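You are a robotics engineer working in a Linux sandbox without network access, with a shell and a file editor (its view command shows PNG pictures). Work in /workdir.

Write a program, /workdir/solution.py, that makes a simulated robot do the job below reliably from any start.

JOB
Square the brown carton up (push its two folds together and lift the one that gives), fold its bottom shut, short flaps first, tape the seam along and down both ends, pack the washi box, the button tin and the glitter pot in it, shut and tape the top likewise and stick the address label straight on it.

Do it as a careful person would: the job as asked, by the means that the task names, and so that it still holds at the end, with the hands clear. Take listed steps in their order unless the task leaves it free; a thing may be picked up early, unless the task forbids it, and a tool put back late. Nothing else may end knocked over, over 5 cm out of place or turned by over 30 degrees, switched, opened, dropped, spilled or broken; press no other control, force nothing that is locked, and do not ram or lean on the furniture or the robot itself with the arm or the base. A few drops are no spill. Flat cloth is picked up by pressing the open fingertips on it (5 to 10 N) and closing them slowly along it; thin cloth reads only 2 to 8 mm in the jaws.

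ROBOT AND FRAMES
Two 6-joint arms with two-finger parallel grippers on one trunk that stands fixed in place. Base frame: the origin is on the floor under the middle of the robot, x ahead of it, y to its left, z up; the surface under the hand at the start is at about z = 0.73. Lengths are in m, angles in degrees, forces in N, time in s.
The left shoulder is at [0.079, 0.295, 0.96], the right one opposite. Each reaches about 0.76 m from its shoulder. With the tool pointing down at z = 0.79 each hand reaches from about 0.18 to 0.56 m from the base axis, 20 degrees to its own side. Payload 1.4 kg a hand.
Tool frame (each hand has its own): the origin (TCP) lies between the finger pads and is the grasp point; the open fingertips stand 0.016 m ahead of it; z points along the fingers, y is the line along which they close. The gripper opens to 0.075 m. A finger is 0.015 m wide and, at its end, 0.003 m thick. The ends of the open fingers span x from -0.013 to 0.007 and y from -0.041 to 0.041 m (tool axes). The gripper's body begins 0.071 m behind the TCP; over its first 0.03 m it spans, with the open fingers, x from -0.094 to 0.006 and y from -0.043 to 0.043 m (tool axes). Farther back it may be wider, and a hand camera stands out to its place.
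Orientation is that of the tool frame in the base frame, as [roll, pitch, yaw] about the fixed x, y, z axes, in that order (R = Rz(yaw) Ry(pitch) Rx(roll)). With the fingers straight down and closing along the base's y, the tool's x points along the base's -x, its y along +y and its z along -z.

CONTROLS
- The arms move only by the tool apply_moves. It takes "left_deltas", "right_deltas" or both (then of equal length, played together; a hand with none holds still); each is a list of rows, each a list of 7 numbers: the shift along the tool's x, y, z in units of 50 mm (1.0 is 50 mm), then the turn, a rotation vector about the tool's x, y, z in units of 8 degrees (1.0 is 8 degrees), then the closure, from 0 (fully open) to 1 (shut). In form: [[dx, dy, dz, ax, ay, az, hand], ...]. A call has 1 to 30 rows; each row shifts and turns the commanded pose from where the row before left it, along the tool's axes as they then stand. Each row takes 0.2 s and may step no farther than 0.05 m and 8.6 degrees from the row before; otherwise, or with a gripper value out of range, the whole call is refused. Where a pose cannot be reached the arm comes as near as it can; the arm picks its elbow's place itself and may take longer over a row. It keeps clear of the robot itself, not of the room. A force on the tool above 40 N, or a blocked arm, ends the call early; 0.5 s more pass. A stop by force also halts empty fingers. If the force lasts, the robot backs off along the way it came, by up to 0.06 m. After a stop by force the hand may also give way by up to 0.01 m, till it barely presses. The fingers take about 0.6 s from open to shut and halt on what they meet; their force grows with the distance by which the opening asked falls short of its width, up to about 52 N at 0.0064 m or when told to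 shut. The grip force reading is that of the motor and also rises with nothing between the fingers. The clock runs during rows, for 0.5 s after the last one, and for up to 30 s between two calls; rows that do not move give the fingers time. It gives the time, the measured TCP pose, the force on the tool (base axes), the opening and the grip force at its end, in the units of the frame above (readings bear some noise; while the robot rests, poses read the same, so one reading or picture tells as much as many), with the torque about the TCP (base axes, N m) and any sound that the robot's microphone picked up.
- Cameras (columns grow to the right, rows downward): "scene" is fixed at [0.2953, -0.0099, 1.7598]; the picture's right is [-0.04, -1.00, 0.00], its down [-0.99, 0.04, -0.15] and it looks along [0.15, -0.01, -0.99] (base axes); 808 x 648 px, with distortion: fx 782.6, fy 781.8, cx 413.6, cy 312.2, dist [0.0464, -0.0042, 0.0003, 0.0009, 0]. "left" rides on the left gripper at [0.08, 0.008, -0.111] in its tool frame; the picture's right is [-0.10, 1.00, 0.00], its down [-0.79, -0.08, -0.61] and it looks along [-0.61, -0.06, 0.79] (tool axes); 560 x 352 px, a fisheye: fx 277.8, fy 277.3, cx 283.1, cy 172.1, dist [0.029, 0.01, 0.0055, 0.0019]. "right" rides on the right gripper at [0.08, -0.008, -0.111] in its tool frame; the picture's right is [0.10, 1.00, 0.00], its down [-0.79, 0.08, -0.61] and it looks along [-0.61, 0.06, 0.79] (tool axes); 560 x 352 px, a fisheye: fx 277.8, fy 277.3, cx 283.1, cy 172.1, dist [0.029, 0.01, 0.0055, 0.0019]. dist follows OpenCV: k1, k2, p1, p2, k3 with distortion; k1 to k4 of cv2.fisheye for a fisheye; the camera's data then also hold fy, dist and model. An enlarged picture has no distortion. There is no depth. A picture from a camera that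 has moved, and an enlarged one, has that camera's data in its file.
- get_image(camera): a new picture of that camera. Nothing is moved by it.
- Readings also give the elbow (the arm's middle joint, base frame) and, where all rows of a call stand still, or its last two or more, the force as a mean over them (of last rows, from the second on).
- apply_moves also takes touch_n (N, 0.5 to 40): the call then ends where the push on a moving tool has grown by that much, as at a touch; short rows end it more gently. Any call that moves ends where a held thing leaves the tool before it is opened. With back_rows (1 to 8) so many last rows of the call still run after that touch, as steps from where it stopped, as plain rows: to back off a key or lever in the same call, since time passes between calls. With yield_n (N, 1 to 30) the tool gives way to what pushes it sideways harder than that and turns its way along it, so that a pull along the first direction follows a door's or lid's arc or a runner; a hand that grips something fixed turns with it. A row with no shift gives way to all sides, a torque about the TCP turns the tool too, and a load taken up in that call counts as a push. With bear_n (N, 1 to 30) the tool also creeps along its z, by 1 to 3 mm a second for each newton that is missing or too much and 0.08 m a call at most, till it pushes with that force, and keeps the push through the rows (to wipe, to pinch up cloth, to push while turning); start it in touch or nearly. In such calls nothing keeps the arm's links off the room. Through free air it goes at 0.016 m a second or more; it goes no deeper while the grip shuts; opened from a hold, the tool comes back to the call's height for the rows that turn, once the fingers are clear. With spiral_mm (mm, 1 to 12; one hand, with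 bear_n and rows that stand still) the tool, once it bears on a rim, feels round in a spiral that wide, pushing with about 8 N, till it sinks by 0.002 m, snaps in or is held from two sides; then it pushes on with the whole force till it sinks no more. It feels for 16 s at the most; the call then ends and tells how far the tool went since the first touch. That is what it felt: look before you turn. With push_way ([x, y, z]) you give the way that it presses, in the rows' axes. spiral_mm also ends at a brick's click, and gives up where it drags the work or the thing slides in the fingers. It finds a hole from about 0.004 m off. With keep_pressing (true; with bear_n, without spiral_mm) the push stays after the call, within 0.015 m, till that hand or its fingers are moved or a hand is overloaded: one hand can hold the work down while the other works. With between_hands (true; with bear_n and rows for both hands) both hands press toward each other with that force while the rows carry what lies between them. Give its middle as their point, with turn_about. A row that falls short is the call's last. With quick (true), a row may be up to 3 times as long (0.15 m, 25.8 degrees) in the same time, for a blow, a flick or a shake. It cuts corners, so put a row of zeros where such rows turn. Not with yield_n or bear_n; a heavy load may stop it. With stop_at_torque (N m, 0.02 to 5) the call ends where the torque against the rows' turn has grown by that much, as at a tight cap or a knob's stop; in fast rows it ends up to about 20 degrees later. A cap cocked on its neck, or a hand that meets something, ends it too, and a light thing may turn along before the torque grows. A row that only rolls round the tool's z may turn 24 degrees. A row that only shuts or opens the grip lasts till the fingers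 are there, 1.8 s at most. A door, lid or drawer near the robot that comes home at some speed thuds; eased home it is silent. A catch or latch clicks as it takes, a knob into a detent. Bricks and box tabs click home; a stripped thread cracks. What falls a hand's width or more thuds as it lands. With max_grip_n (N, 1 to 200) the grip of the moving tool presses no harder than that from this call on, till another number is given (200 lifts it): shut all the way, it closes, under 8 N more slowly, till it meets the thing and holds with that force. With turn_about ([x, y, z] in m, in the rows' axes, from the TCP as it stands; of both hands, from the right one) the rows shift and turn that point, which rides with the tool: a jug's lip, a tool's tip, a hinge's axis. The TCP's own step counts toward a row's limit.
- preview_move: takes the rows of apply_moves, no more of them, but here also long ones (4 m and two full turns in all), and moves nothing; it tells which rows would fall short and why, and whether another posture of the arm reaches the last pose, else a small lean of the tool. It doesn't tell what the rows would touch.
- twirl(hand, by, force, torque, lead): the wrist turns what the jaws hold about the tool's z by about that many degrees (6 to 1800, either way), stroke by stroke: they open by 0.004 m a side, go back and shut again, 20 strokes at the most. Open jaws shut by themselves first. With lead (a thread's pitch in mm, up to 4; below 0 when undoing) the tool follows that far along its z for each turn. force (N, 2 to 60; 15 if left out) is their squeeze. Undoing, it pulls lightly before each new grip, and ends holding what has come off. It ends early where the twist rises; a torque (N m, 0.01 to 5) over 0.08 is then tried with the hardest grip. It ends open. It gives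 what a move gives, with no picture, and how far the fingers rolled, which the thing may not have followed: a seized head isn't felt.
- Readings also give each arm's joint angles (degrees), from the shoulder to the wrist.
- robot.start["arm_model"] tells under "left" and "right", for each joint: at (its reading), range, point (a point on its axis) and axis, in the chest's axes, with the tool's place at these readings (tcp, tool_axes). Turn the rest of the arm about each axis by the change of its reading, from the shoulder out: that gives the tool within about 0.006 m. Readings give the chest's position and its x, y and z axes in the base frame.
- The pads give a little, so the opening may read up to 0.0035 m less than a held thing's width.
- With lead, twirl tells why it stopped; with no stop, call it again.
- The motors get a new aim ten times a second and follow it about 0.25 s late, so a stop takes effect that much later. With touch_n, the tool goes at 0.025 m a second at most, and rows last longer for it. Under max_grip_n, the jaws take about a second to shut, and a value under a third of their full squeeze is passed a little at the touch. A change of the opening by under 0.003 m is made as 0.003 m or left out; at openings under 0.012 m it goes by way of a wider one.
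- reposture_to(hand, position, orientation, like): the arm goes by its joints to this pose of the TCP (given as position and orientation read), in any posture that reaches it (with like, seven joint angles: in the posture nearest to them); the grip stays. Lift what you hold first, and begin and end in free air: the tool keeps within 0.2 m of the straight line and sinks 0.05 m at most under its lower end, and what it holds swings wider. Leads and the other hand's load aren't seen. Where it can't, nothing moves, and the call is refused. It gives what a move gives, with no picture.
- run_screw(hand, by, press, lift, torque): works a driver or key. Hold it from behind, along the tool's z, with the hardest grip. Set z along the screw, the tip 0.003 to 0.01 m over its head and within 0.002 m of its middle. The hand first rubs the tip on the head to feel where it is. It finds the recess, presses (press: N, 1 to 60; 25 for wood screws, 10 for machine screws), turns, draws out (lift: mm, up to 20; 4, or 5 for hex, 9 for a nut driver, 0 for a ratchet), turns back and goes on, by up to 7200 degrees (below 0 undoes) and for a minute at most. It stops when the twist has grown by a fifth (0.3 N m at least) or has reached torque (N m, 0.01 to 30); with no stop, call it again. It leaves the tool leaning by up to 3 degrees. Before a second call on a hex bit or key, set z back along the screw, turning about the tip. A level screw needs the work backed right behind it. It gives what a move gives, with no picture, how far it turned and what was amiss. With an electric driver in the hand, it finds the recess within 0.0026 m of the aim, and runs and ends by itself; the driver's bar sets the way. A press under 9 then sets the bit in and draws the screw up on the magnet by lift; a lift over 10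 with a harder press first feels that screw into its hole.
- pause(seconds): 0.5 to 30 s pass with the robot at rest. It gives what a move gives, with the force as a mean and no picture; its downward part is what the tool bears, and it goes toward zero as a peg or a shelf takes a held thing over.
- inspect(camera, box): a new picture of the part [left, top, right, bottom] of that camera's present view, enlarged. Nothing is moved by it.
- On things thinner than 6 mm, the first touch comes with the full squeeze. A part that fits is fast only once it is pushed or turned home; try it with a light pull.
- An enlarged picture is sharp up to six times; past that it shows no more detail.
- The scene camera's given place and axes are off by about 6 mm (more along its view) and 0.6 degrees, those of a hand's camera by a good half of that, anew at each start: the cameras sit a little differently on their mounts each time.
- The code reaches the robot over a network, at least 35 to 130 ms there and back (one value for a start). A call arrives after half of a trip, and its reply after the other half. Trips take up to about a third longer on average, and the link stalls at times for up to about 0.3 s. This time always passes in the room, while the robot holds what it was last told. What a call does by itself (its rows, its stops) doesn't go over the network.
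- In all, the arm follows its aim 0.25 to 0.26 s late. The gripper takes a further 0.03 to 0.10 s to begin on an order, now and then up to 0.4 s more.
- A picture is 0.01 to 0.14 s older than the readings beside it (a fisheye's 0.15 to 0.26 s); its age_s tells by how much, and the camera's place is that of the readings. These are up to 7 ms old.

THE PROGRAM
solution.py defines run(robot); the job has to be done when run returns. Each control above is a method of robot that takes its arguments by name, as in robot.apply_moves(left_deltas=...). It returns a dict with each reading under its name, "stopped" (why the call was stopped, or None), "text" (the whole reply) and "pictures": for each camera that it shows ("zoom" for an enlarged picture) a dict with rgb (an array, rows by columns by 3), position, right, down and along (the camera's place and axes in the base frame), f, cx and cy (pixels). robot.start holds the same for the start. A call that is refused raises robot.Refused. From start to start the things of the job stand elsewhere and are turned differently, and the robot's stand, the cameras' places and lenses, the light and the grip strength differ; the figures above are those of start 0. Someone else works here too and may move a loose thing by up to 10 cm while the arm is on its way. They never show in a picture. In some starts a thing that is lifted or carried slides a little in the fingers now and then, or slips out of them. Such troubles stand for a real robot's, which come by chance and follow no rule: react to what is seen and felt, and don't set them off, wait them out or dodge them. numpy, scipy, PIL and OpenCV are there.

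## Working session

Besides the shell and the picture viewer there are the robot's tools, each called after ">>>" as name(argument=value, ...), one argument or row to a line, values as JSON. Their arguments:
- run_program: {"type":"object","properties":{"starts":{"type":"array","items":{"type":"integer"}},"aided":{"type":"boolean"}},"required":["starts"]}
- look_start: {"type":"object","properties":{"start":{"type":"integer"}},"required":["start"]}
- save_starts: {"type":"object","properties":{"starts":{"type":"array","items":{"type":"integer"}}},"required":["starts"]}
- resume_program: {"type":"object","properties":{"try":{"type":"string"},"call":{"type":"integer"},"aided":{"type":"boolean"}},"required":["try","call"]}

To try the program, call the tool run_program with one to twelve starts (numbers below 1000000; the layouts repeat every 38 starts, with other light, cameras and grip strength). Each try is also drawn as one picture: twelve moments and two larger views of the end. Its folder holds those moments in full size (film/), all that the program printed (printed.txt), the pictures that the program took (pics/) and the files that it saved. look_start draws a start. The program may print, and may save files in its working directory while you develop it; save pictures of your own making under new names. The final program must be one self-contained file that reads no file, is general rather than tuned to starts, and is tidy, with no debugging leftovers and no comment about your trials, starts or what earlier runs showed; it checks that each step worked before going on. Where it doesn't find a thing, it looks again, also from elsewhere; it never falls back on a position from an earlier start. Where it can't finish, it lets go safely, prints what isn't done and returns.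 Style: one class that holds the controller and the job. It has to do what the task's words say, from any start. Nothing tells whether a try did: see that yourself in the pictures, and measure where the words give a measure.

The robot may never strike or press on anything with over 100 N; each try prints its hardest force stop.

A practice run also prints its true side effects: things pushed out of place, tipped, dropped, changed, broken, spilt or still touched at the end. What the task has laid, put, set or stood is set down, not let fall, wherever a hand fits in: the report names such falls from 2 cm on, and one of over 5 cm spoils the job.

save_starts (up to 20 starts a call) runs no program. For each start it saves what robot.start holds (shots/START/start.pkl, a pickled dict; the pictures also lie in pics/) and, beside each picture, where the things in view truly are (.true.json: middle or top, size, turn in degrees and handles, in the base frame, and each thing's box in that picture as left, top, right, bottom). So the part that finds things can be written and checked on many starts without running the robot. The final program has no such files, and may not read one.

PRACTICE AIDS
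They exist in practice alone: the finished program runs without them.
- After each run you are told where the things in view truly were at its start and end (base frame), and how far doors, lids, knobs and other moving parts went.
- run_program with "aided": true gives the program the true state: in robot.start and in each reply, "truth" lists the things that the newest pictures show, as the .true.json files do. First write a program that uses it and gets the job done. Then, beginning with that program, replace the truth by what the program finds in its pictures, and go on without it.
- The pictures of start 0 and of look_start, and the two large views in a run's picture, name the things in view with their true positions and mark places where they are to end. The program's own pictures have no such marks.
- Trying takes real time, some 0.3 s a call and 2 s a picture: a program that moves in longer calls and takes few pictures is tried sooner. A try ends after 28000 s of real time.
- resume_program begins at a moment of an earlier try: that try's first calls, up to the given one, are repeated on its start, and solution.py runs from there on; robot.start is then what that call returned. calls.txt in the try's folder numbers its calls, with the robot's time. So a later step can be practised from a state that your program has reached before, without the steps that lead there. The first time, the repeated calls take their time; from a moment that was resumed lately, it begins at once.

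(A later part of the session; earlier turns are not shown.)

```bash
cd /workdir && dev/lg2 097_start71 159 176 110 | grep -v "inspect\|park\|:tr " | sed 's/ T \[[^]]*\]//' | cut -c1-90; echo == 61; n=$(grep -n "fold_long" runs/097_start61/log.txt | head -1 | cut -d: -f2 | awk '{print $1}'); dev/lg2 097_start61 $n $((n+16)) 110 | grep -v "inspect\|park\|:tr " | sed 's/ T \[[^]]*\]//' | cut -c1-90; cat dev/bc.py
```

```text
carton B [456 -140] -2 88 [0 0 82 0] err [-1 -1] 1.1
161 270 spread_lo:sw l [409 -27 1027] e [4 0 0] [0 -1 0] F [-6 4 -4] o 0 m 17 
161 270 spread_lo:sw r [494 -220 1027] e [1 1 0] [-1 -1 0] F [-2 0 0] o 0 m 29 
162 273 spread_lo:th l [404 -108 968] e [-3 0 1] [0 1 0] F [2 -2 1] o 0 m 20 
162 273 spread_lo:th r [501 -107 968] e [-6 4 1] [0 1 1] F [-1 0 1] o 0 m 49 
wall 87 B [0,0,0,1] [0.459,-0.137,0.901] -92.0 90
163 277 spread_lo:th l [410 -108 1015] e [3 0 -2] [0 -1 0] F [5 -3 2] o 0 m 5 
163 277 spread_lo:th r [507 -107 1018] e [0 5 1] [1 -1 1] F [-6 -2 -3] o 0 m 38 
wall 81 B [-1,0,-1,-1] [0.465,-0.084,0.901] -35.0 90
carton B [471 -91] 55 82 [-2 0 0 -2] err [7 1] 3.2
166 289 slide:sw l [345 -4 986] e [-5 1 -3] [1 1 -1] F [-1 3 -1] o 0 m 29 
166 289 slide:sw r [590 -176 988] e [-2 1 -1] [-1 0 0] F [-7 2 -1] o 0 m 51 
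167 291 slide:mo l [350 -5 874] e [-6 4 -5] [2 1 0] F [0 0 1] o 0 m 29 
167 291 slide:mo r [583 -169 878] e [-4 3 -1] [0 1 0] F [0 0 2] o 0 m 51 
169 293 slide:mo l [383 -25 873] e [-4 5 -6] [1 1 0] F [-7 6 1] o 0 m 30 
169 293 slide:mo r [570 -157 882] e [15 -7 3] [-1 -3 -2] F [10 -4 -1] o 0 m 53 
wall 67 B [-1,5,-1,-1] [0.451,-0.068,0.903] -36.0 90
170 297 slide:th l [458 -16 881] e [7 -3 2] [-1 -1 1] F [5 -2 -1] o 0 m 63 
170 297 slide:th r [494 -288 879] e [5 -1 0] [0 -1 -1] F [-4 2 0] o 0 m 37 
wall 66 B [-1,1,-1,-1] [0.481,-0.118,0.901] -65.0 90
171 298 slide:mo l [461 -13 992] e [11 -5 3] [-2 -2 1] F [0 0 -3] o 0 m 49 
171 298 slide:mo r [499 -291 991] e [9 1 2] [-1 -2 0] F [-5 3 -2] o 0 m 12 
carton B [485 -149] 25 66 [-2 0 -2 -2] err [17 -17] 8.3
174 308 slide:sw l [420 -11 986] e [-3 4 -3] [1 0 0] F [-4 2 -1] o 0 m 57 
174 308 slide:sw r [551 -283 989] e [4 1 0] [-1 -1 0] F [-6 2 -3] o 0 m 23 
175 310 slide:mo l [424 -19 879] e [-2 2 0] [1 0 0] F [1 1 2] o 0 m 57 
175 310 slide:mo r [542 -273 879] e [-2 4 0] [0 1 0] F [2 -2 1] o 0 m 43 
== 61
197 308 fold_long:sw l [316 -116 1040] e [3 -1 2] [0 -1 0] F [-5 5 -2] o 0 m 9 
197 308 fold_long:sw r [478 -148 1026] e [2 -3 -1] [-1 -1 0] F [-5 1 -2] o 0 m 16 
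wall 88 B [64,68,-1,-2] [0.441,-0.187,0.901] -98.0 90
199 311 fold_long:mo l [319 -114 977] e [-4 2 -5] [1 1 0] F [5 -5 2] o 0 m 24 
199 311 fold_long:mo r [471 -138 891] e [-5 6 6] [2 1 0] F [-2 -1 7] o 0 m 15 
wall 88 B [102,117,-1,-2] [0.441,-0.187,0.901] -98.0 90
200 314 fold_long:mo l [389 -130 950] e [-14 -3 11] [-1 4 0] F [-10 6 7] o 0 m 9 
wall 89 B [101,115,42,-2] [0.447,-0.192,0.901] -98.0 90
201 316 fold_long:mo r [480 -196 1026] e [2 1 -1] [0 0 -1] F [-1 0 -1] o 0 m 23 
wall 89 B [87,86,40,-2] [0.448,-0.197,0.901] -102.0 90
202 319 fold_long:sw r [523 -171 1039] e [-5 3 2] [1 1 -1] F [-6 0 -2] o 0 m 34 
wall 89 B [87,86,41,-2] [0.448,-0.197,0.901] -102.0 90
203 321 fold_long:mo r [548 -179 963] e [2 -2 -1] [0 0 0] F [6 0 2] o 0 m 49 
wall 89 B [87,86,42,6] [0.446,-0.196,0.901] -103.0 90
204 324 fold_long:mo l [412 -136 916] e [-9 -6 11] [-2 2 -2] F [-3 7 22] o 0 m 63 
204 324 fold_long:mo r [541 -178 971] e [9 -3 4] [-1 -2 -1] F [-1 -2 -2] o 0 m 50 
wall 90 B [90,90,90,14] [0.453,-0.197,0.901] -106.0 90
205 326 fold_long:mo r [523 -174 965] e [10 -2 0] [-1 -2 0] F [10 0 0] o 0 m 51 
wall 90 B [90,90,90,28] [0.455,-0.199,0.901] -106.0 90
206 327 fold_long:mo r [499 -167 955] e [5 2 -1] [0 -1 0] F [8 -1 2] o 0 m 47 
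wall 90 B [90,90,90,48] [0.455,-0.199,0.901] -106.0 90
207 328 fold_long:mo r [461 -162 941] e [-22 5 -4] [1 5 1] F [-1 0 1] o 0 m 45 
wall 90 B [90,90,90,22] [0.459,-0.2,0.9] -106.0 90
208 329 fold_long:mo r [461 -166 930] e [-15 1 -5] [0 4 0] F [0 -1 2] o 0 m 47 
wall 90 B [90,90,90,22] [0.46,-0.2,0.9] -106.0 90
209 330 fold_long:mo r [470 -168 923] e [0 -2 1] [-1 -1 0] F [-8 -2 12] o 0 m 47 
wall 89 B [90,90,90,26] [0.473,-0.204,0.899] -106.0 91
210 330 fold_long:mo r [465 -167 906] e [-4 -1 2] [-1 0 1] F [-9 0 16] o 0 m 47 
wall 88 B [90,90,84,48] [0.494,-0.202,0.899] -100.0 91
211 pause 10
212 342 fold_long:mo l [412 -135 1001] e [9 -7 3] [-1 -2 1] F [-5 4 -1] o 0 m 18 
212 342 fold_long:mo r [493 -164 1011] e [2 5 1] [0 -1 1] F [1 0 -2] o 0 m 45 
wall 88 B [89,88,52,25] [0.505,-0.207,0.901] -104.0 90
# benchmark of the carton fit: bc.py PATTERN [every]
exec(open('/workdir/dev/ds.py').read())
from multiprocessing import Pool
every=int(sys.argv[2]) if len(sys.argv)>2 else 1
def one(run):
    out=[]
    for k,d in enumerate(looks(run,'find_carton')):
        if k%every or 'brown carton inside' not in d['all']: continue
        I=d['all']['brown carton inside'];z=I['top'][2];lv=UPRIGHT if z<0.745 else UPENDED if z>0.895 else None
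        if lv is None or d.get('level') in(None,LYING) and z<.8: continue
        t=true_rim(d['T'],lv)
        if np.isnan(t[1]): continue
        c=d['camera'];near=d['things']['carton'][0]
        if np.linalg.norm((near-t[0])[:2])>0.1: continue
        g=d['gun'];r=fit_carton(c,board(d)+gun_parts(gun_at(*g[0][:2],g[1]),c["position"])[1:],lv,near)
        out.append((d['name'],lv==UPRIGHT,np.linalg.norm((r[1]-t[0])[:2])*1000,wrap(r[2]-t[1],180),r[3],r[4],np.array([d['all'].get(f'brown carton {k} '+('top' if lv==UPRIGHT else 'bottom')+' flap',{}).get('now',np.nan) for k in('left','right','front','back')])))
    return out
R=sum(Pool(2).map(one,[os.path.basename(p) for p in sorted(glob.glob('/workdir/data/'+sys.argv[1]))],1),[])
e=np.array([r[2] for r in R]);a=np.abs([r[3] for r in R]);print(len(R),'mm',np.percentile(e,[50,90,99]),'deg',np.percentile(a,[50,90,99]))
for r in R:
    if r[2]>10+abs(r[4]-90)*2 or abs(r[3])>4 or max(abs(np.sort(r[5][k:k+2])-np.sort(r[6][k:k+2])).max() for k in(0,2))>15: print(r[0],r[1],round(r[2]),round(r[3],1),round(r[4]),r[5],r[6].round())
```

```bash
cd /workdir && cat src/50_tape.py; dev/sm 097_start66 "^ (trouble|recover|taped|LABEL|label plan)|stopped" 150 | cut -c1-150; dev/sm 097_start66 "^ (gun|carton)" | tail -22
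```

```text
    # The tape gun

    def gun_grasp(self, gun, hold, up=0, back=0):
        """The pose that holds the lying gun by its handle. hold gives the tool's axes in those of the gun."""
        return gun.handle + turn(Z, gun.yaw) @ (GUN_GRIP - back * X) + up * Z, turn(Z, gun.yaw) @ hold

    def best_hold(self, *places, back=0):
        """A hold with which the right hand reaches the gun at each of these places, or None."""
        def worth(hold):
            poses = [self.gun_grasp(place, hold, up, back) for place in places for up in (0, 0.08)]
            return min(min(margin('right', *pose), 500 * clearance(*pose, self.others()), 8) for pose in poses)

        leans = (25, 10, 35, -5, -20, -33, -45)[:7 if back else 5]
        hold = max((turn(Y, -lean) @ turn(Z, roll) @ DOWN for roll in (0, 180) for lean in leans), key=worth)
        return hold if worth(hold) > 0 else None

    def gun_lies_at(self, place):
        return (np.linalg.norm(self.gun.handle - place.handle) < 0.03 and abs(wrap(self.gun.yaw - place.yaw)) < 12
                and self.gun.stance == place.stance)

    def grip_gun(self, hold, back=0, force=200):
        """Closes the fingers on the gun's handle, so far back from the usual spot."""
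        expected = self.gun
        self.closure['right'] = OPEN
        self.travel('right', *self.gun_grasp(expected, hold, 0.08, back))
        self.trim('right')
        seen = fit_gun(self.glance('right'), expected)
        self.gun = seen or expected
        if not (seen and self.gun_lies_at(expected)):
            raise InterruptedError('the tape gun is not where it was')
        self.gun_home = self.gun_home or seen
        self.move(0.015, right=[self.gun_grasp(seen, hold, up, back) for up in (0.05, self.gun_rest.handle[2] - seen.handle[2])])
        self.grip(force, right=SHUT)
        if abs(self.now['right_opening'] - HANDLE_WIDTH) > 0.006:
            self.grip(right=OPEN)
            raise InterruptedError('the fingers missed the handle of the tape gun')

    def take_gun(self, hold):
        self.grip_gun(hold)
        self.hold, self.load['right'] = hold, (hold.T @ (GUN_MIDDLE - GUN_GRIP), GUN_WEIGHT * Z)
        self.shift(0.015, right=0.05 * Z)

    def skim(self, pose):
        """Carries the gun to a pose by the arm's joints, low over the table and without swinging out to the left."""
        outline = (GUN_OUTLINE - GUN_GRIP) @ self.hold
        way = [tool_pose('right', angles) for angles in np.linspace(*(joints('right', *end)[0] for end in (self.goal['right'], pose)), 7)]
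        bounds = np.array([(0, position[1] + (outline @ axes[1]).max(), position[2] + (outline @ axes[2]).min()) for position, axes in way])
        wanted = np.linspace(bounds[0], bounds[-1], 7)
        wanted[1:-1, 1] = np.minimum(bounds[1:-1, 1], wanted[:, 1].max() - 0.015)
        self.sag['right'] = 0 * Z, np.eye(3)
        self.move(0.045, 8, right=[(position + shift, axes) for (position, axes), shift in zip(way, wanted - bounds)][1:])

    def lay_gun(self, place):
        self.pivot['right'] = FINGERTIP * Z
        self.skim(self.gun_grasp(place, self.hold, 0.045))
        self.trim('right')
        self.move(0.008, right=self.gun_grasp(place, self.hold, 0.005))
        self.load['right'] = 0 * Z, 0 * Z
        self.move(0.004, 2, right=self.gun_grasp(place, self.hold))
        self.grip(right=OPEN)
        self.gun, self.hold = place, None
        self.shift(right=0.12 * Z)

    def turn_gun_over(self, hold):
        """Lifts the gun loosely by the end of its handle till it hangs, and lowers it onto its other side."""
        def propped(nose, angle, up=0):
            return self.gun_grasp(self.gun_rest, other, 0.25 * sin(angle) + up, 0.27 * cos(angle) - nose)

        other = CARRYING_HOLD if hold[0, 0] > 0 else TAPING_HOLD
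        self.grip_gun(hold, HANDLE_END, 15)
        position, axes = self.goal['right']
        inward = flat(BASE['right'] - position)
        self.move(0.012, right=(position + 0.29 * Z + inward * max(1 - 0.4 / np.linalg.norm(inward), 0), axes))
        self.swing(right=propped(0.05, 90, 0.04))
        self.wait(2)
        self.move(0.01, right=[propped(*stage) for stage in ((0.05, 90), (0.05, 70), (0.05, 50), (0.07, 35), (0.14, 15), (0.205, 0))])
        self.grip(right=OPEN)
        self.gun = self.gun_rest
        self.lift(0.12, 'right')

    def draw_gun(self):
        """Presses on the gun's roll, and tips the gun over where it stands on edge or else draws it into reach."""
        roll, plate = gun_point(self.gun, GUN_ROLL), -gun_axes(self.gun)[:, 2]
        if abs(plate[2]) < 0.5:
            by = 0.08 * plate * (1 if roll[0] + 0.15 * plate[0] > self.edge and distance(roll + 0.12 * plate, self.things['leaflet']) else -1)
            self.drag('right', roll + ROLL_RADIUS * Z, by, 0, 5)
        else:
            by = np.array([max(0.36 - self.gun.handle[0], self.edge + 0.08 - roll[0]), -0.6 - self.gun.handle[1], 0])
            self.drag('right', roll + 0.025 * Z, by, 0, 16)
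        self.gun = self.gun._replace(handle=self.gun.handle + by)

    def bring_gun(self, place):
        """Sees to it that the gun lies at a place, the right way up."""
        def carry():
            if self.gun.stance == 'flat' and (hold := self.best_hold(self.gun, place)) is not None:
                self.take_gun(hold)
                self.lay_gun(place)
            elif self.gun.stance == 'flipped' and (hold := self.best_hold(self.gun, back=HANDLE_END)) is not None:
                self.turn_gun_over(hold)
            else:
                self.draw_gun()

        def there():
            self.find_gun()
            return self.gun_lies_at(place)

        if not there():
            self.insist('moving the tape gun', carry, there, 10)

    def roller_at(self, across, along, up):
        """The tool pose that puts the middle of the hanging gun's roller at a point by the seam."""
        gun = turn(Z, self.yaw) @ turn(X, 20) @ axes_from(-X, -Z)
        return self.at(across, along, up) + gun @ (GUN_GRIP - ROLLER), gun @ TAPING_HOLD

    def hold_down(self):
        """Presses both long flaps shut under the open left fingers, and looks how far the carton has swayed."""
        axes = slanting('left', 48, -1, self.yaw) @ turn(Z, 180)
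        self.closure['left'] = OPEN
        self.swing(left=tip(self.at(0, 0.07, 0.1), axes), right=PARKED['right'])
        self.move(left=tip(self.at(0, 0.07, 0.06), axes))
        self.trim('left')
        self.move(0.008, left=tip(self.at(0, 0.07, 0.03), axes))
        for force in (20, 25, 30):
            self.move(0.008, left=(*tip(self.at(0, 0.07, 0), axes), -force * Z))
            if self.now['left_contact_force'][2] > 19:
                break
        self.middle, self.yaw = fit_held_carton(self.look(self.middle, 0.45), self.middle, self.yaw, self.level)

    def roller_reading(self):
        """Where the roller is read to be, from the middle of the carton's rim."""
        return (self.tip_of('right') - self.middle) @ turn(Z, self.yaw)

    def roll(self, along, up, inward=0, down=0, step=0.005):
        """Takes the roller to a point, pushing with these forces, and steers it back toward its track."""
        push = inward * turn(Z, self.yaw) @ Y - down * Z
        self.move(step, right=(*self.roller_at(self.track + self.steer, along, up), push))
        self.steer += 0.4 * (self.track - self.roller_reading()[0]) * (inward > 0)

    def roll_up_end(self):
        """Rolls up the carton's end and over its edge. Returns where along the seam the roller met the end."""
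        end = -HALF_LENGTH - ROLLER_RADIUS
        self.skim(self.roller_at(0, end - 0.05, TABLE + 0.05 - self.level))
        self.move(right=self.roller_at(self.track, end - 0.035, -0.058))
        self.trim('right')
        self.steer = -0.003
        self.roll(end, -0.058, 12, step=0.008)
        self.roll(end, -0.024, 12)
        end = self.roller_reading()[1] - 0.011
        for up in np.arange(-0.014, 0.025, 0.006):
            self.roll(end, up, 9)
            if self.roller_reading()[1] > end + 0.028:
                return end
        raise InterruptedError('the roller did not get over the edge')

    def roll_along_seam(self, end):
        """Presses the roller onto the seam, rolls it back nearly to the edge and then on past the middle."""
        self.steer = 0.007
        self.roll(end + 0.035, self.roller_reading()[2], step=0.012)
        self.roll(end + 0.035, ROLLER_RADIUS - 0.004, 3, 12, 0.008)
        top = np.clip(self.roller_reading()[2], 0, 0.02) - 0.004
        for along in np.arange(0.027, 0.005, -0.005):
            if self.roller_reading()[1] > end + 0.03:
                self.roll(end + along, top, 3, 12)
        for along in np.linspace(end + 0.06, 0.025, 4):
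            self.steer -= 0.003
            self.roll(along, top, 3, 12, 0.007)
            if self.lag('right')[2] < -0.012:
                raise InterruptedError('the roller ran off the carton')

    def tape_half(self):
        """Rolls tape up the right end of the carton and along the seam past the middle, then tears it off."""
        self.hold_down()
        self.take_gun(TAPING_HOLD)
        self.pivot['right'] = TAPING_HOLD.T @ (ROLLER - GUN_GRIP)
        self.roll_along_seam(self.roll_up_end())
        self.move(0.015, right=[(*self.roller_at(0, 0.02, 0.04), 0 * Z), self.roller_at(0, -0.02, 0.1)])
        self.move(right=[self.roller_at(0, -HALF_LENGTH - aside, up) for aside, up in (
            (-0.06, 0.045), (0.03, 0.045), (0.062, 0), (0.062, TABLE + 0.05 - self.level))])
        self.lay_gun(self.gun_rest)
        self.lift(0.1, 'left')

    def half_taped(self):
        """Whether tape runs without a gap up the right end and along the shut seam to its middle."""
        def cover(camera, start, end):
            way = np.arange(start, end, 0.002)
            points = grid(np.arange(-0.06, 0.061, 0.002), np.maximum(way, 0) - HALF_LENGTH, np.minimum(way, 0))
            return tape_cover(camera, self.middle + points @ turn(Z, self.yaw).T)

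        scene = self.find_carton()
        side = self.peek('right', self.at(0, -HALF_LENGTH, -0.01), self.at(-0.01, -HALF_LENGTH - 0.16, 0.11))
        return cover(side, -0.036, 0.026) > 0.92 and max(cover(camera, 0.015, HALF_LENGTH) for camera in (side, scene)) > 0.95
103 143 raise_fol:mo l [455 -29 731] e [0 -3 10] [-1 0 -1] F [0 1 2] o 0 m 63 stopped in row 5 (left hand): the force on the tool passed its limit at 
103 143 raise_fol:mo r [494 -410 739] e [15 -51 -109] [-4 -3 1] F [7 -5 0] o 0 m 8 stopped in row 5 (left hand): the force on the tool passed its limi
 trouble squaring the carton stopped in row 5 (left hand): the force on the tool passed its limit a
 recover
140 189 raise_fol:mo l [422 -8 731] e [-2 -2 7] [0 0 -1] F [-3 4 9] o 0 m 53 stopped in row 7 (left hand): the force on the tool passed its limit at 4
140 189 raise_fol:mo r [483 -386 742] e [18 -47 -106] [-1 -2 -1] F [5 -3 -1] o 0 m 12 stopped in row 7 (left hand): the force on the tool passed its l
 trouble squaring the carton stopped in row 7 (left hand): the force on the tool passed its limit a
 recover
 taped True [1.0, 1.0, 1.0] 0
 taped False [1.0, 0.82, 0.82] 0
 taped False [1.0, 0.8, 0.82] 0
 taped True [1.0, 1.0, 1.0] 12
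 taped True [1.0, 1.0, 1.0] 12
 taped True [1.0, 1.0, 1.0] 12
 label plan right -70 0 20 -1 [458 -320] [365. -1. 0.]
 LABEL (([15, 8]), (2.0)) 0.6 true [17 11 5] 0.8 1
 LABEL (([4, -1]), (-0.2)) 0.58 true [5 3 6] -1.2 0
 LABEL (([-58, -1]), (-1.2)) 0.81 true [-55 0 -5] -1.2 0
910 1779 grip_gun:gr r [438 -627 739] e [5 -4 2] [-1 -1 0] F [0 -1 3] o 22 m 46 stopped in row 1 (right hand): the force on the tool passed its limit 
 trouble moving the tape gun stopped in row 1 (right hand): the force on the tool passed its limit 
 recover
 recover
 carton T [454 -154] 16 90 [90 86 90 90] err [0 -6] -0.2
 carton T [456 -160] -47 90 [90 90 90 90] err [-2 -3] 0.3
 carton T [457 -163] 47 90 [90 90 90 90] err [-3 -1] 0.1
 carton T [466 -153] 15 90 [90 90 90 86] err [-1 -2] -0.2
 gun flat [393 -644] 24 err [22 -5 0] -1 0
 carton T [466 -154] 15 90 [90 90 90 86] err [-1 -4] -0.1
 gun flat [382 -650] 23 err [11 -11 0] -2 0
 carton T [471 -161] 15 90 [90 90 82 90] err [-1 -3] -0.4
 carton T [464 -157] 6 90 [90 90 82 90] err [-1 -4] 0.0
 carton T [463 -318] 6 90 [90 82 82 90] err [-1 1] 0.2
 carton T [462 -352] 8 90 [82 78 90 90] err [-1 2] 0.2
 carton T [462 -353] 8 90 [82 78 90 90] err [-1 0] -0.4
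 carton T [454 -155] 10 90 [90 82 90 90] err [-1 -3] -0.2
 gun flat [395 -644] 25 err [23 -4 0] 0 0
 gun flat [395 -640] 25 err [23 0 0] 0 0
 gun None
 gun None
 gun None
 gun None
 gun None
 gun None
 gun None
```

```bash
cd /workdir && wc -l src/*.py && cat src/10_geo.py src/20_ctl.py
```

```text
  218 src/10_geo.py
   63 src/15_vis.py
  284 src/16_fit.py
  130 src/20_ctl.py
  133 src/30_see.py
  275 src/40_carton.py
  192 src/50_tape.py
  212 src/60_pack.py
  123 src/70_label.py
  130 src/80_job.py
 1760 total
"""Squares up, closes, packs, tapes and labels a carton with two arms."""
from collections import namedtuple
from itertools import product

import cv2
import numpy as np
from scipy import ndimage, optimize
from scipy.spatial.transform import Rotation

X, Y, Z = np.eye(3)
DOWN = np.diag([-1.0, 1.0, -1.0])
HANDS = ('left', 'right')
SIDE = {'left': 1, 'right': -1}
BASE = {hand: np.array([0.06, 0.3 * SIDE[hand], 0.96]) for hand in HANDS}
OPEN, SHUT = 0.0, 1.0
JOINT_RANGE = np.array([[-148, 173], [-88, 118], [2, 175], [-88, 88], [2, 178], [-118, 118]])
STIFFNESS = np.array([300, 300, 300, 25, 14, 12])
FINGERTIP = 0.016

TABLE = 0.73
HALF_LENGTH, HALF_WIDTH, WALL, FLAP, CARD = 0.1134, 0.0833, 0.096, 0.08, 0.0035
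HEADING = 15
ROLLER, ROLLER_RADIUS = np.array([0.231, -0.034, 0.0]), 0.012
GUN_GRIP, GUN_MIDDLE, GUN_WEIGHT = np.array([0.035, 0.0, -0.007]), np.array([0.11, 0.012, 0.0]), 4.9
MAT, FLOOR = TABLE + 0.006, TABLE + 0.008
GOODS = {'washi box': (0.1, 0.046, 0.028), 'button tin': (0.052, 0.052, 0.032), 'glitter pot': (0.042, 0.042, 0.05)}
SLOTS = {'washi box': (-0.032, -0.032, 0), 'button tin': (-0.028, 0.064, -20), 'glitter pot': (0.03, -0.006, 0)}
HANDLE_WIDTH, HANDLE_END = 0.022, 0.065
LABEL_HEIGHT, LABEL_OFFSET = TABLE + 0.081, 0.036
LABEL = 0.076, 0.114, 0
GUN_ROLL, ROLL_RADIUS = np.array([0.126, 0.027, 0.0]), 0.0535
# How the tape gun may rest: its roll and pitch, and the height of its handle.
STANCES = {'flat': (0, 0, 0.029), 'flipped': (180, -3, 0.022), 'on its nose': (90, -7, 0.018), 'on its roll': (-90, -20, 0.032)}
GUN_OUTLINE = np.array([ROLLER] + [(x, y, z) for z in (-0.03, 0.03) for x, y in (
    (-0.062, 0), (0.1, 0.078), (0.15, 0.078), (0.245, -0.03), (0.235, -0.047))])
GUN_PLATE = np.array([(x, y, -0.027) for x, y in ((0.048, -0.015), (0.048, 0.04), (0.155, 0.044), (0.241, -0.027), (0.232, -0.037))])
FINGERS = np.array([(x, side * y, z) for side in (1, -1) for x, y, z in (
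    (0.007, 0.003, 0.016), (-0.006, 0.003, 0.016), (0.01, 0.009, -0.015), (0.012, 0.016, -0.05), (-0.066, 0.008, -0.05))])
LYING, UPENDED, UPRIGHT = TABLE, TABLE + 0.177, TABLE + 0.097


def unit(vector):
    return np.asarray(vector, float) / np.linalg.norm(vector)


def sin(degrees):
    return np.sin(np.radians(degrees))


def cos(degrees):
    return np.cos(np.radians(degrees))


def wrap(degrees, period=360):
    return (degrees + period / 2) % period - period / 2


def flat(vector):
    return vector * np.array([1, 1, 0])


def bearing(vector):
    return np.degrees(np.arctan2(vector[1], vector[0]))


def turn(axis, degrees):
    x, y, z = unit(axis)
    cross = np.array([[0, -z, y], [z, 0, -x], [-y, x, 0]])
    return np.eye(3) + sin(degrees) * cross + (1 - cos(degrees)) * cross @ cross


def turn_vector(axes):
    return Rotation.from_matrix(axes).as_rotvec(degrees=True)


def axes_from(z, x):
    z = unit(z)
    x = unit(x - z * (x @ z))
    return np.column_stack([x, np.cross(z, x), z])


def tip(point, axes):
    """The tool pose that puts the fingertips at a point."""
    return np.asarray(point, float) - FINGERTIP * axes[:, 2], axes


def leaning(hand, sideways, forward, yaw=0):
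    """Tool axes with the fingers down, tilted toward the other hand and away from the robot."""
    return turn(Z, yaw) @ turn(X, -SIDE[hand] * sideways) @ turn(Y, -forward) @ DOWN


def slanting(hand, slope, forward, yaw):
    """Tool axes with the fingers sloping down toward the other hand, closing level, the camera on top."""
    return turn(Z, yaw) @ turn(Y, -forward) @ turn(X, -SIDE[hand] * (90 - slope)) @ turn(Z, -90 * -SIDE[hand]) @ DOWN


def joints(hand, position, axes):
    """Joint angles for a tool pose, and the arm's stretch (over 1: out of reach)."""
    mirror = -SIDE[hand]
    wrist = position - axes @ [0.044, 0, 0.1664] - BASE[hand]
    heading = bearing(wrist)
    local = turn(Z, -heading) @ axes
    pitch, yaw = np.arctan2(-local[2, 2], local[0, 2]), np.arcsin(np.clip(local[1, 2], -1, 1))
    out = np.hypot(*wrist[:2]) - 0.02 - 0.074 * np.cos(pitch)
    up = wrist[2] + 0.074 * np.sin(pitch)
    upper, fore, span = 0.264, 0.25224, np.hypot(out, up)
    shoulder = np.arctan2(out, up) - np.arccos(np.clip((upper**2 + span**2 - fore**2) / (2 * upper * span), -1, 1))
    elbow = np.pi + 0.24018 - np.arccos(np.clip((upper**2 + fore**2 - span**2) / (2 * upper * fore), -1, 1))
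    back = np.array([np.sin(pitch), 0, np.cos(pitch)]) @ local
    roll = np.arctan2(back[1], -back[0])
    rest = np.degrees([shoulder, elbow, pitch - shoulder - elbow + np.pi / 2, np.pi / 2 - mirror * yaw, mirror * roll])
    return np.r_[mirror * heading, rest], span / (upper + fore)


def tool_pose(hand, angles):
    """The tool pose for joint angles."""
    mirror = -SIDE[hand]
    heading, shoulder, elbow, bend, yaw, roll = angles
    forearm = shoulder + elbow - 13.761
    arm = turn(Z, mirror * heading)
    link = arm @ turn(Y, shoulder + elbow + bend - 90)
    axes = link @ turn(Z, mirror * (90 - yaw)) @ axes_from(X, -Z) @ turn(Z, mirror * roll)
    wrist = arm @ (0.02 * X + 0.264 * turn(Y, shoulder) @ Z + 0.25224 * turn(Y, forearm) @ Z) + 0.074 * link @ X
    return wrist + BASE[hand] + axes @ [0.044, 0, 0.1664], axes


def margin(hand, position, axes):
    """How far a pose lies inside the arm's reach, in about degrees."""
    angles, stretch = joints(hand, position, axes)
    return min((angles - JOINT_RANGE[:, 0]).min(), (JOINT_RANGE[:, 1] - angles).min(), (1 - stretch) * 500)


def pressing(hand, point, roll):
    """The steepest pose in which the fingertips reach down on a point."""
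    poses = [tip(point, leaning(hand, 0, lean, bearing(point - BASE[hand])) @ turn(Z, roll)) for lean in range(10, 66, 5)]
    return next((pose for pose in poses if min(margin(hand, pose[0] + up * Z, pose[1]) for up in (-0.01, 0.04)) > 5), poses[-1])


NUDGES = [turn(axis, by) for axis in (X, Y, Z, X + Y, X - Y, X + Z, X - Z, Y + Z, Y - Z) for by in (2, -2)]


def eased(hand, position, axes, pivot):
    """The pose, tilted about a point of the tool as far as is needed to reach it, or else one near it."""
    point = position + axes @ pivot
    for _ in range(30):
        if margin(hand, point - axes @ pivot, axes) >= 2:
            break
        axes = max((nudge @ axes for nudge in NUDGES), key=lambda a: margin(hand, point - a @ pivot, a))
    position = point - axes @ pivot
    if margin(hand, position, axes) > 0:
        return position, axes
    return tool_pose(hand, np.clip(joints(hand, position, axes)[0], JOINT_RANGE[:, 0] + [2, 2, 22, 2, 2, 2], JOINT_RANGE[:, 1] - 2))


def pushing(hand, position, axes, forces):
    """The aim at which the soft arm, at this pose, exerts the forces, each given with its point on the tool."""
    angles = joints(hand, position, axes)[0]
    poses = [tool_pose(hand, angles + step) for step in np.vstack([np.zeros(6), np.eye(6)])]
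    torque = np.zeros(6)
    for point, force in forces:
        places = np.array([p + a @ point for p, a in poses])
        torque += np.degrees(places[1:] - places[0]) @ force
    if not torque.any():
        return position, axes
    return tool_pose(hand, np.clip(angles + np.degrees(torque / STIFFNESS), *(JOINT_RANGE + [1, -1]).T))


# An upright box: the middle of its top, its turn, and its length, width and height.
Block = namedtuple('Block', 'top yaw size')

# The resting tape gun: the middle of its handle, its turn, and its stance.
Gun = namedtuple('Gun', 'handle yaw stance')

# How the label is pinched: from how far round its side, with what slope across and tilt along it, and the camera's side.
Pinch = namedtuple('Pinch', 'hand side slope tilt flip')

# The open hand as balls in the tool's axes: x, y, z and radius. The first eight are the fingers.
HAND_BALLS = np.array([(x, side * y, z, radius) for x, y, z, radius in (
    (-0.003, 0.038, 0.012, 0.007), (0, 0.038, -0.02, 0.008), (-0.025, 0.038, -0.012, 0.008), (-0.05, 0.038, -0.036, 0.008),
    (-0.08, 0.036, -0.064, 0.01), (-0.08, 0.03, -0.088, 0.016), (-0.008, 0.03, -0.088, 0.016), (-0.044, 0.01, -0.125, 0.04),
    (-0.044, 0.01, -0.17, 0.04), (0.04, 0, -0.122, 0.01), (0.088, 0.005, -0.12, 0.02)) for side in (1, -1)])


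def distance(points, block):
    local = (points - block.top) @ turn(Z, block.yaw)
    local[..., :2] = abs(local[..., :2]) - np.array(block.size[:2]) / 2
    return np.linalg.norm(np.maximum(local, 0), axis=-1)


def balls(position, axes, closure=OPEN):
    centres = HAND_BALLS[:, :3].copy()
    centres[:8, 1] *= 1 - 0.9 * closure
    return position + centres @ axes.T


def swept(hand, start, end, count):
    """Poses on the way between two sets of joint angles, raised at the shoulder where the hand would dip."""
    way = np.linspace(start, end, count + 1)
    lowest = np.array([balls(*tool_pose(hand, angles))[:, 2].min() for angles in way])
    way[:, 1] -= 150 * np.maximum(np.linspace(lowest[0], lowest[-1], count + 1) - lowest, 0)
    return [tool_pose(hand, angles) for angles in way[1:]]


def gap(pose, other):
    """The least gap between two hands."""
    apart = np.linalg.norm(balls(*pose)[:, None] - balls(*other), axis=-1)
    return (apart - HAND_BALLS[:, 3] - HAND_BALLS[:, 3:]).min()


def clearance(position, axes, blocks, closure=OPEN):
    """The least gap between the hand and the blocks or the mat."""
    points, radii = balls(position, axes, closure), HAND_BALLS[:, 3]
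    return min((points[:, 2] - MAT - radii)[6:].min(), *((distance(points, block) - radii).min() for block in blocks))


PARKED = {hand: tip(BASE[hand] + 0.08 * Z + radius * turn(Z, heading) @ X, leaning(hand, 0, 35, heading))
          for hand, heading, radius in (('left', -3, 0.22), ('right', -100, 0.3))}
CARRYING_HOLD, TAPING_HOLD = turn(Y, -25) @ DOWN, turn(Y, -20) @ turn(Z, 180) @ DOWN


class Packer:
    """Drives both arms through the job. A move that is stopped raises InterruptedError,
    and a step that cannot be finished RuntimeError."""

    def __init__(self, robot):
        self.robot = robot
        self.now = robot.start
        self.aim = {hand: self.pose(hand) for hand in HANDS}
        self.closure = {hand: OPEN for hand in HANDS}
        self.goal = dict(self.aim)
        self.sag = {hand: (np.zeros(3), np.eye(3)) for hand in HANDS}
        self.push = {hand: np.zeros(3) for hand in HANDS}
        self.pivot = {hand: FINGERTIP * Z for hand in HANDS}
        self.load = {hand: (np.zeros(3), np.zeros(3)) for hand in HANDS}
        self.hold = self.gun_home = None
        self.things, self.wood = {}, {}
        self.eye_error = np.zeros(3)
        self.track = self.steer = 0

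    # Moving

    def pose(self, hand):
        axes = Rotation.from_euler('xyz', self.now[hand + '_orientation'], degrees=True).as_matrix()
        return np.array(self.now[hand + '_position'], float), axes

    def tip_of(self, hand):
        position, axes = self.pose(hand)
        return position + axes @ self.pivot[hand]

    def play(self, poses, **limits):
        count = max(map(len, poses.values()), default=0)
        for first in range(0, count, 30):
            deltas = {}
            for hand, way in poses.items():
                rows = deltas[hand + '_deltas'] = []
                for position, axes in way[first:first + 30]:
                    at, facing = self.aim[hand]
                    rows.append([*(facing.T @ (position - at) / 0.05).tolist(),
                                 *(turn_vector(facing.T @ axes) / 8).tolist(), float(self.closure[hand])])
                    self.aim[hand] = position, axes
            self.now = self.robot.apply_moves(**deltas, **limits)
            if self.now['stopped'] or any(' hand out' in key for key in self.now):
                for hand in poses:
                    self.aim[hand] = self.goal[hand] = self.pose(hand)
                raise InterruptedError(self.now['stopped'] or 'a pose was out of reach')

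    def move(self, step=0.03, degrees=7, **ways):
        """Takes each named hand straight through a pose or a list of poses, in step with the other.

        A pose may carry a third item, the force with which the hand pushes from there on."""
        ways = {hand: way if isinstance(way, list) else [way] for hand, way in ways.items()}
        poses = {hand: [self.aim[hand]] for hand in ways}
        for index in range(max(map(len, ways.values()), default=0)):
            legs = {}
            for hand, way in ways.items():
                position, axes, *push = way[min(index, len(way) - 1)]
                self.push[hand] = push[0] if push else self.push[hand]
                self.goal[hand] = position, axes = eased(hand, position, axes, self.pivot[hand])
                droop, twist = self.sag[hand]
                position, axes = eased(hand, position + droop, twist @ axes, self.pivot[hand])
                position, axes = pushing(hand, position, axes, [(self.pivot[hand], self.push[hand]), self.load[hand]])
                at, facing = poses[hand][-1]
                legs[hand] = at, facing, position - at, turn_vector(facing.T @ axes)
            count = max(1, *(int(np.ceil(max(np.linalg.norm(shift) / step, np.linalg.norm(roll) / degrees) - 1e-6))
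                             for _, _, shift, roll in legs.values()))
            for hand, (at, facing, shift, roll) in legs.items():
                poses[hand] += [(at + part * shift, facing @ Rotation.from_rotvec(part * roll, degrees=True).as_matrix())
                                for part in np.arange(1, count + 1) / count]
        self.play({hand: way[1:] for hand, way in poses.items()})

    def swing(self, **goals):
        """Takes each named hand to a pose by its joints, through free air."""
        ends = {}
        for hand, goal in goals.items():
            self.sag[hand], self.push[hand] = (np.zeros(3), np.eye(3)), np.zeros(3)
            self.goal[hand] = eased(hand, *goal[:2], self.pivot[hand])
            end = pushing(hand, *self.goal[hand], [self.load[hand]])
            ends[hand] = np.clip(joints(hand, *self.aim[hand])[0], *JOINT_RANGE.T), joints(hand, *end)[0]
        for count in range(1, 200):
            poses = {hand: [self.aim[hand]] + swept(hand, *ends[hand], count) for hand in ends}
            if all(np.linalg.norm(p[0] - q[0]) < 0.045 and np.linalg.norm(turn_vector(p[1].T @ q[1])) < 8.3
                   for way in poses.values() for p, q in zip(way, way[1:])):
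                break
        self.play({hand: way[1:] for hand, way in poses.items()})

    def shift(self, step=0.03, **shifts):
        self.move(step, **{hand: (self.goal[hand][0] + by, self.goal[hand][1]) for hand, by in shifts.items()})

    def lift(self, height, *hands):
        """Ends the hands' push and raises them."""
        self.push.update({hand: np.zeros(3) for hand in hands})
        self.shift(**{hand: height * Z for hand in hands})

    def lag(self, hand):
        """How far the working point is off its goal."""
        position, axes = self.goal[hand]
        return self.tip_of(hand) - position - axes @ self.pivot[hand]

    def trim(self, *hands):
        """Measures how far the soft arms hang off their goal in free air, and allows for it from here on."""
        for hand in hands:
            (position, axes), (wanted, facing), (droop, twist) = self.pose(hand), self.goal[hand], self.sag[hand]
            self.sag[hand] = droop + 0.8 * (wanted - position), twist @ Rotation.from_rotvec(
                0.8 * turn_vector(facing @ axes.T), degrees=True).as_matrix()
        self.move(**{hand: self.goal[hand] for hand in hands})

    def grip(self, force=200, **closures):
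        self.closure.update(closures)
        self.play({hand: [self.aim[hand]] for hand in closures}, max_grip_n=force)

    def wait(self, seconds):
        self.now = self.robot.pause(seconds=seconds)

    def park(self, *hands):
        """Takes the hands up and aside, out of the scene camera's view."""
        away = {hand: PARKED[hand] for hand in hands or HANDS if not self.parked(hand)}
        if away:
            self.swing(**away)

    def parked(self, hand):
        return np.linalg.norm(self.goal[hand][0] - PARKED[hand][0]) < 0.001

    def realign(self):
        """Gives the parked hands their pose outright: after a stop it is only roughly known where they aim."""
        for hand, (position, axes) in PARKED.items():
            self.now = self.robot.reposture_to(hand=hand, position=position.tolist(), like=list(self.now[hand + '_joint angles']),
                                               orientation=Rotation.from_matrix(axes).as_euler('xyz', degrees=True).tolist())
            self.aim[hand] = position, axes
```

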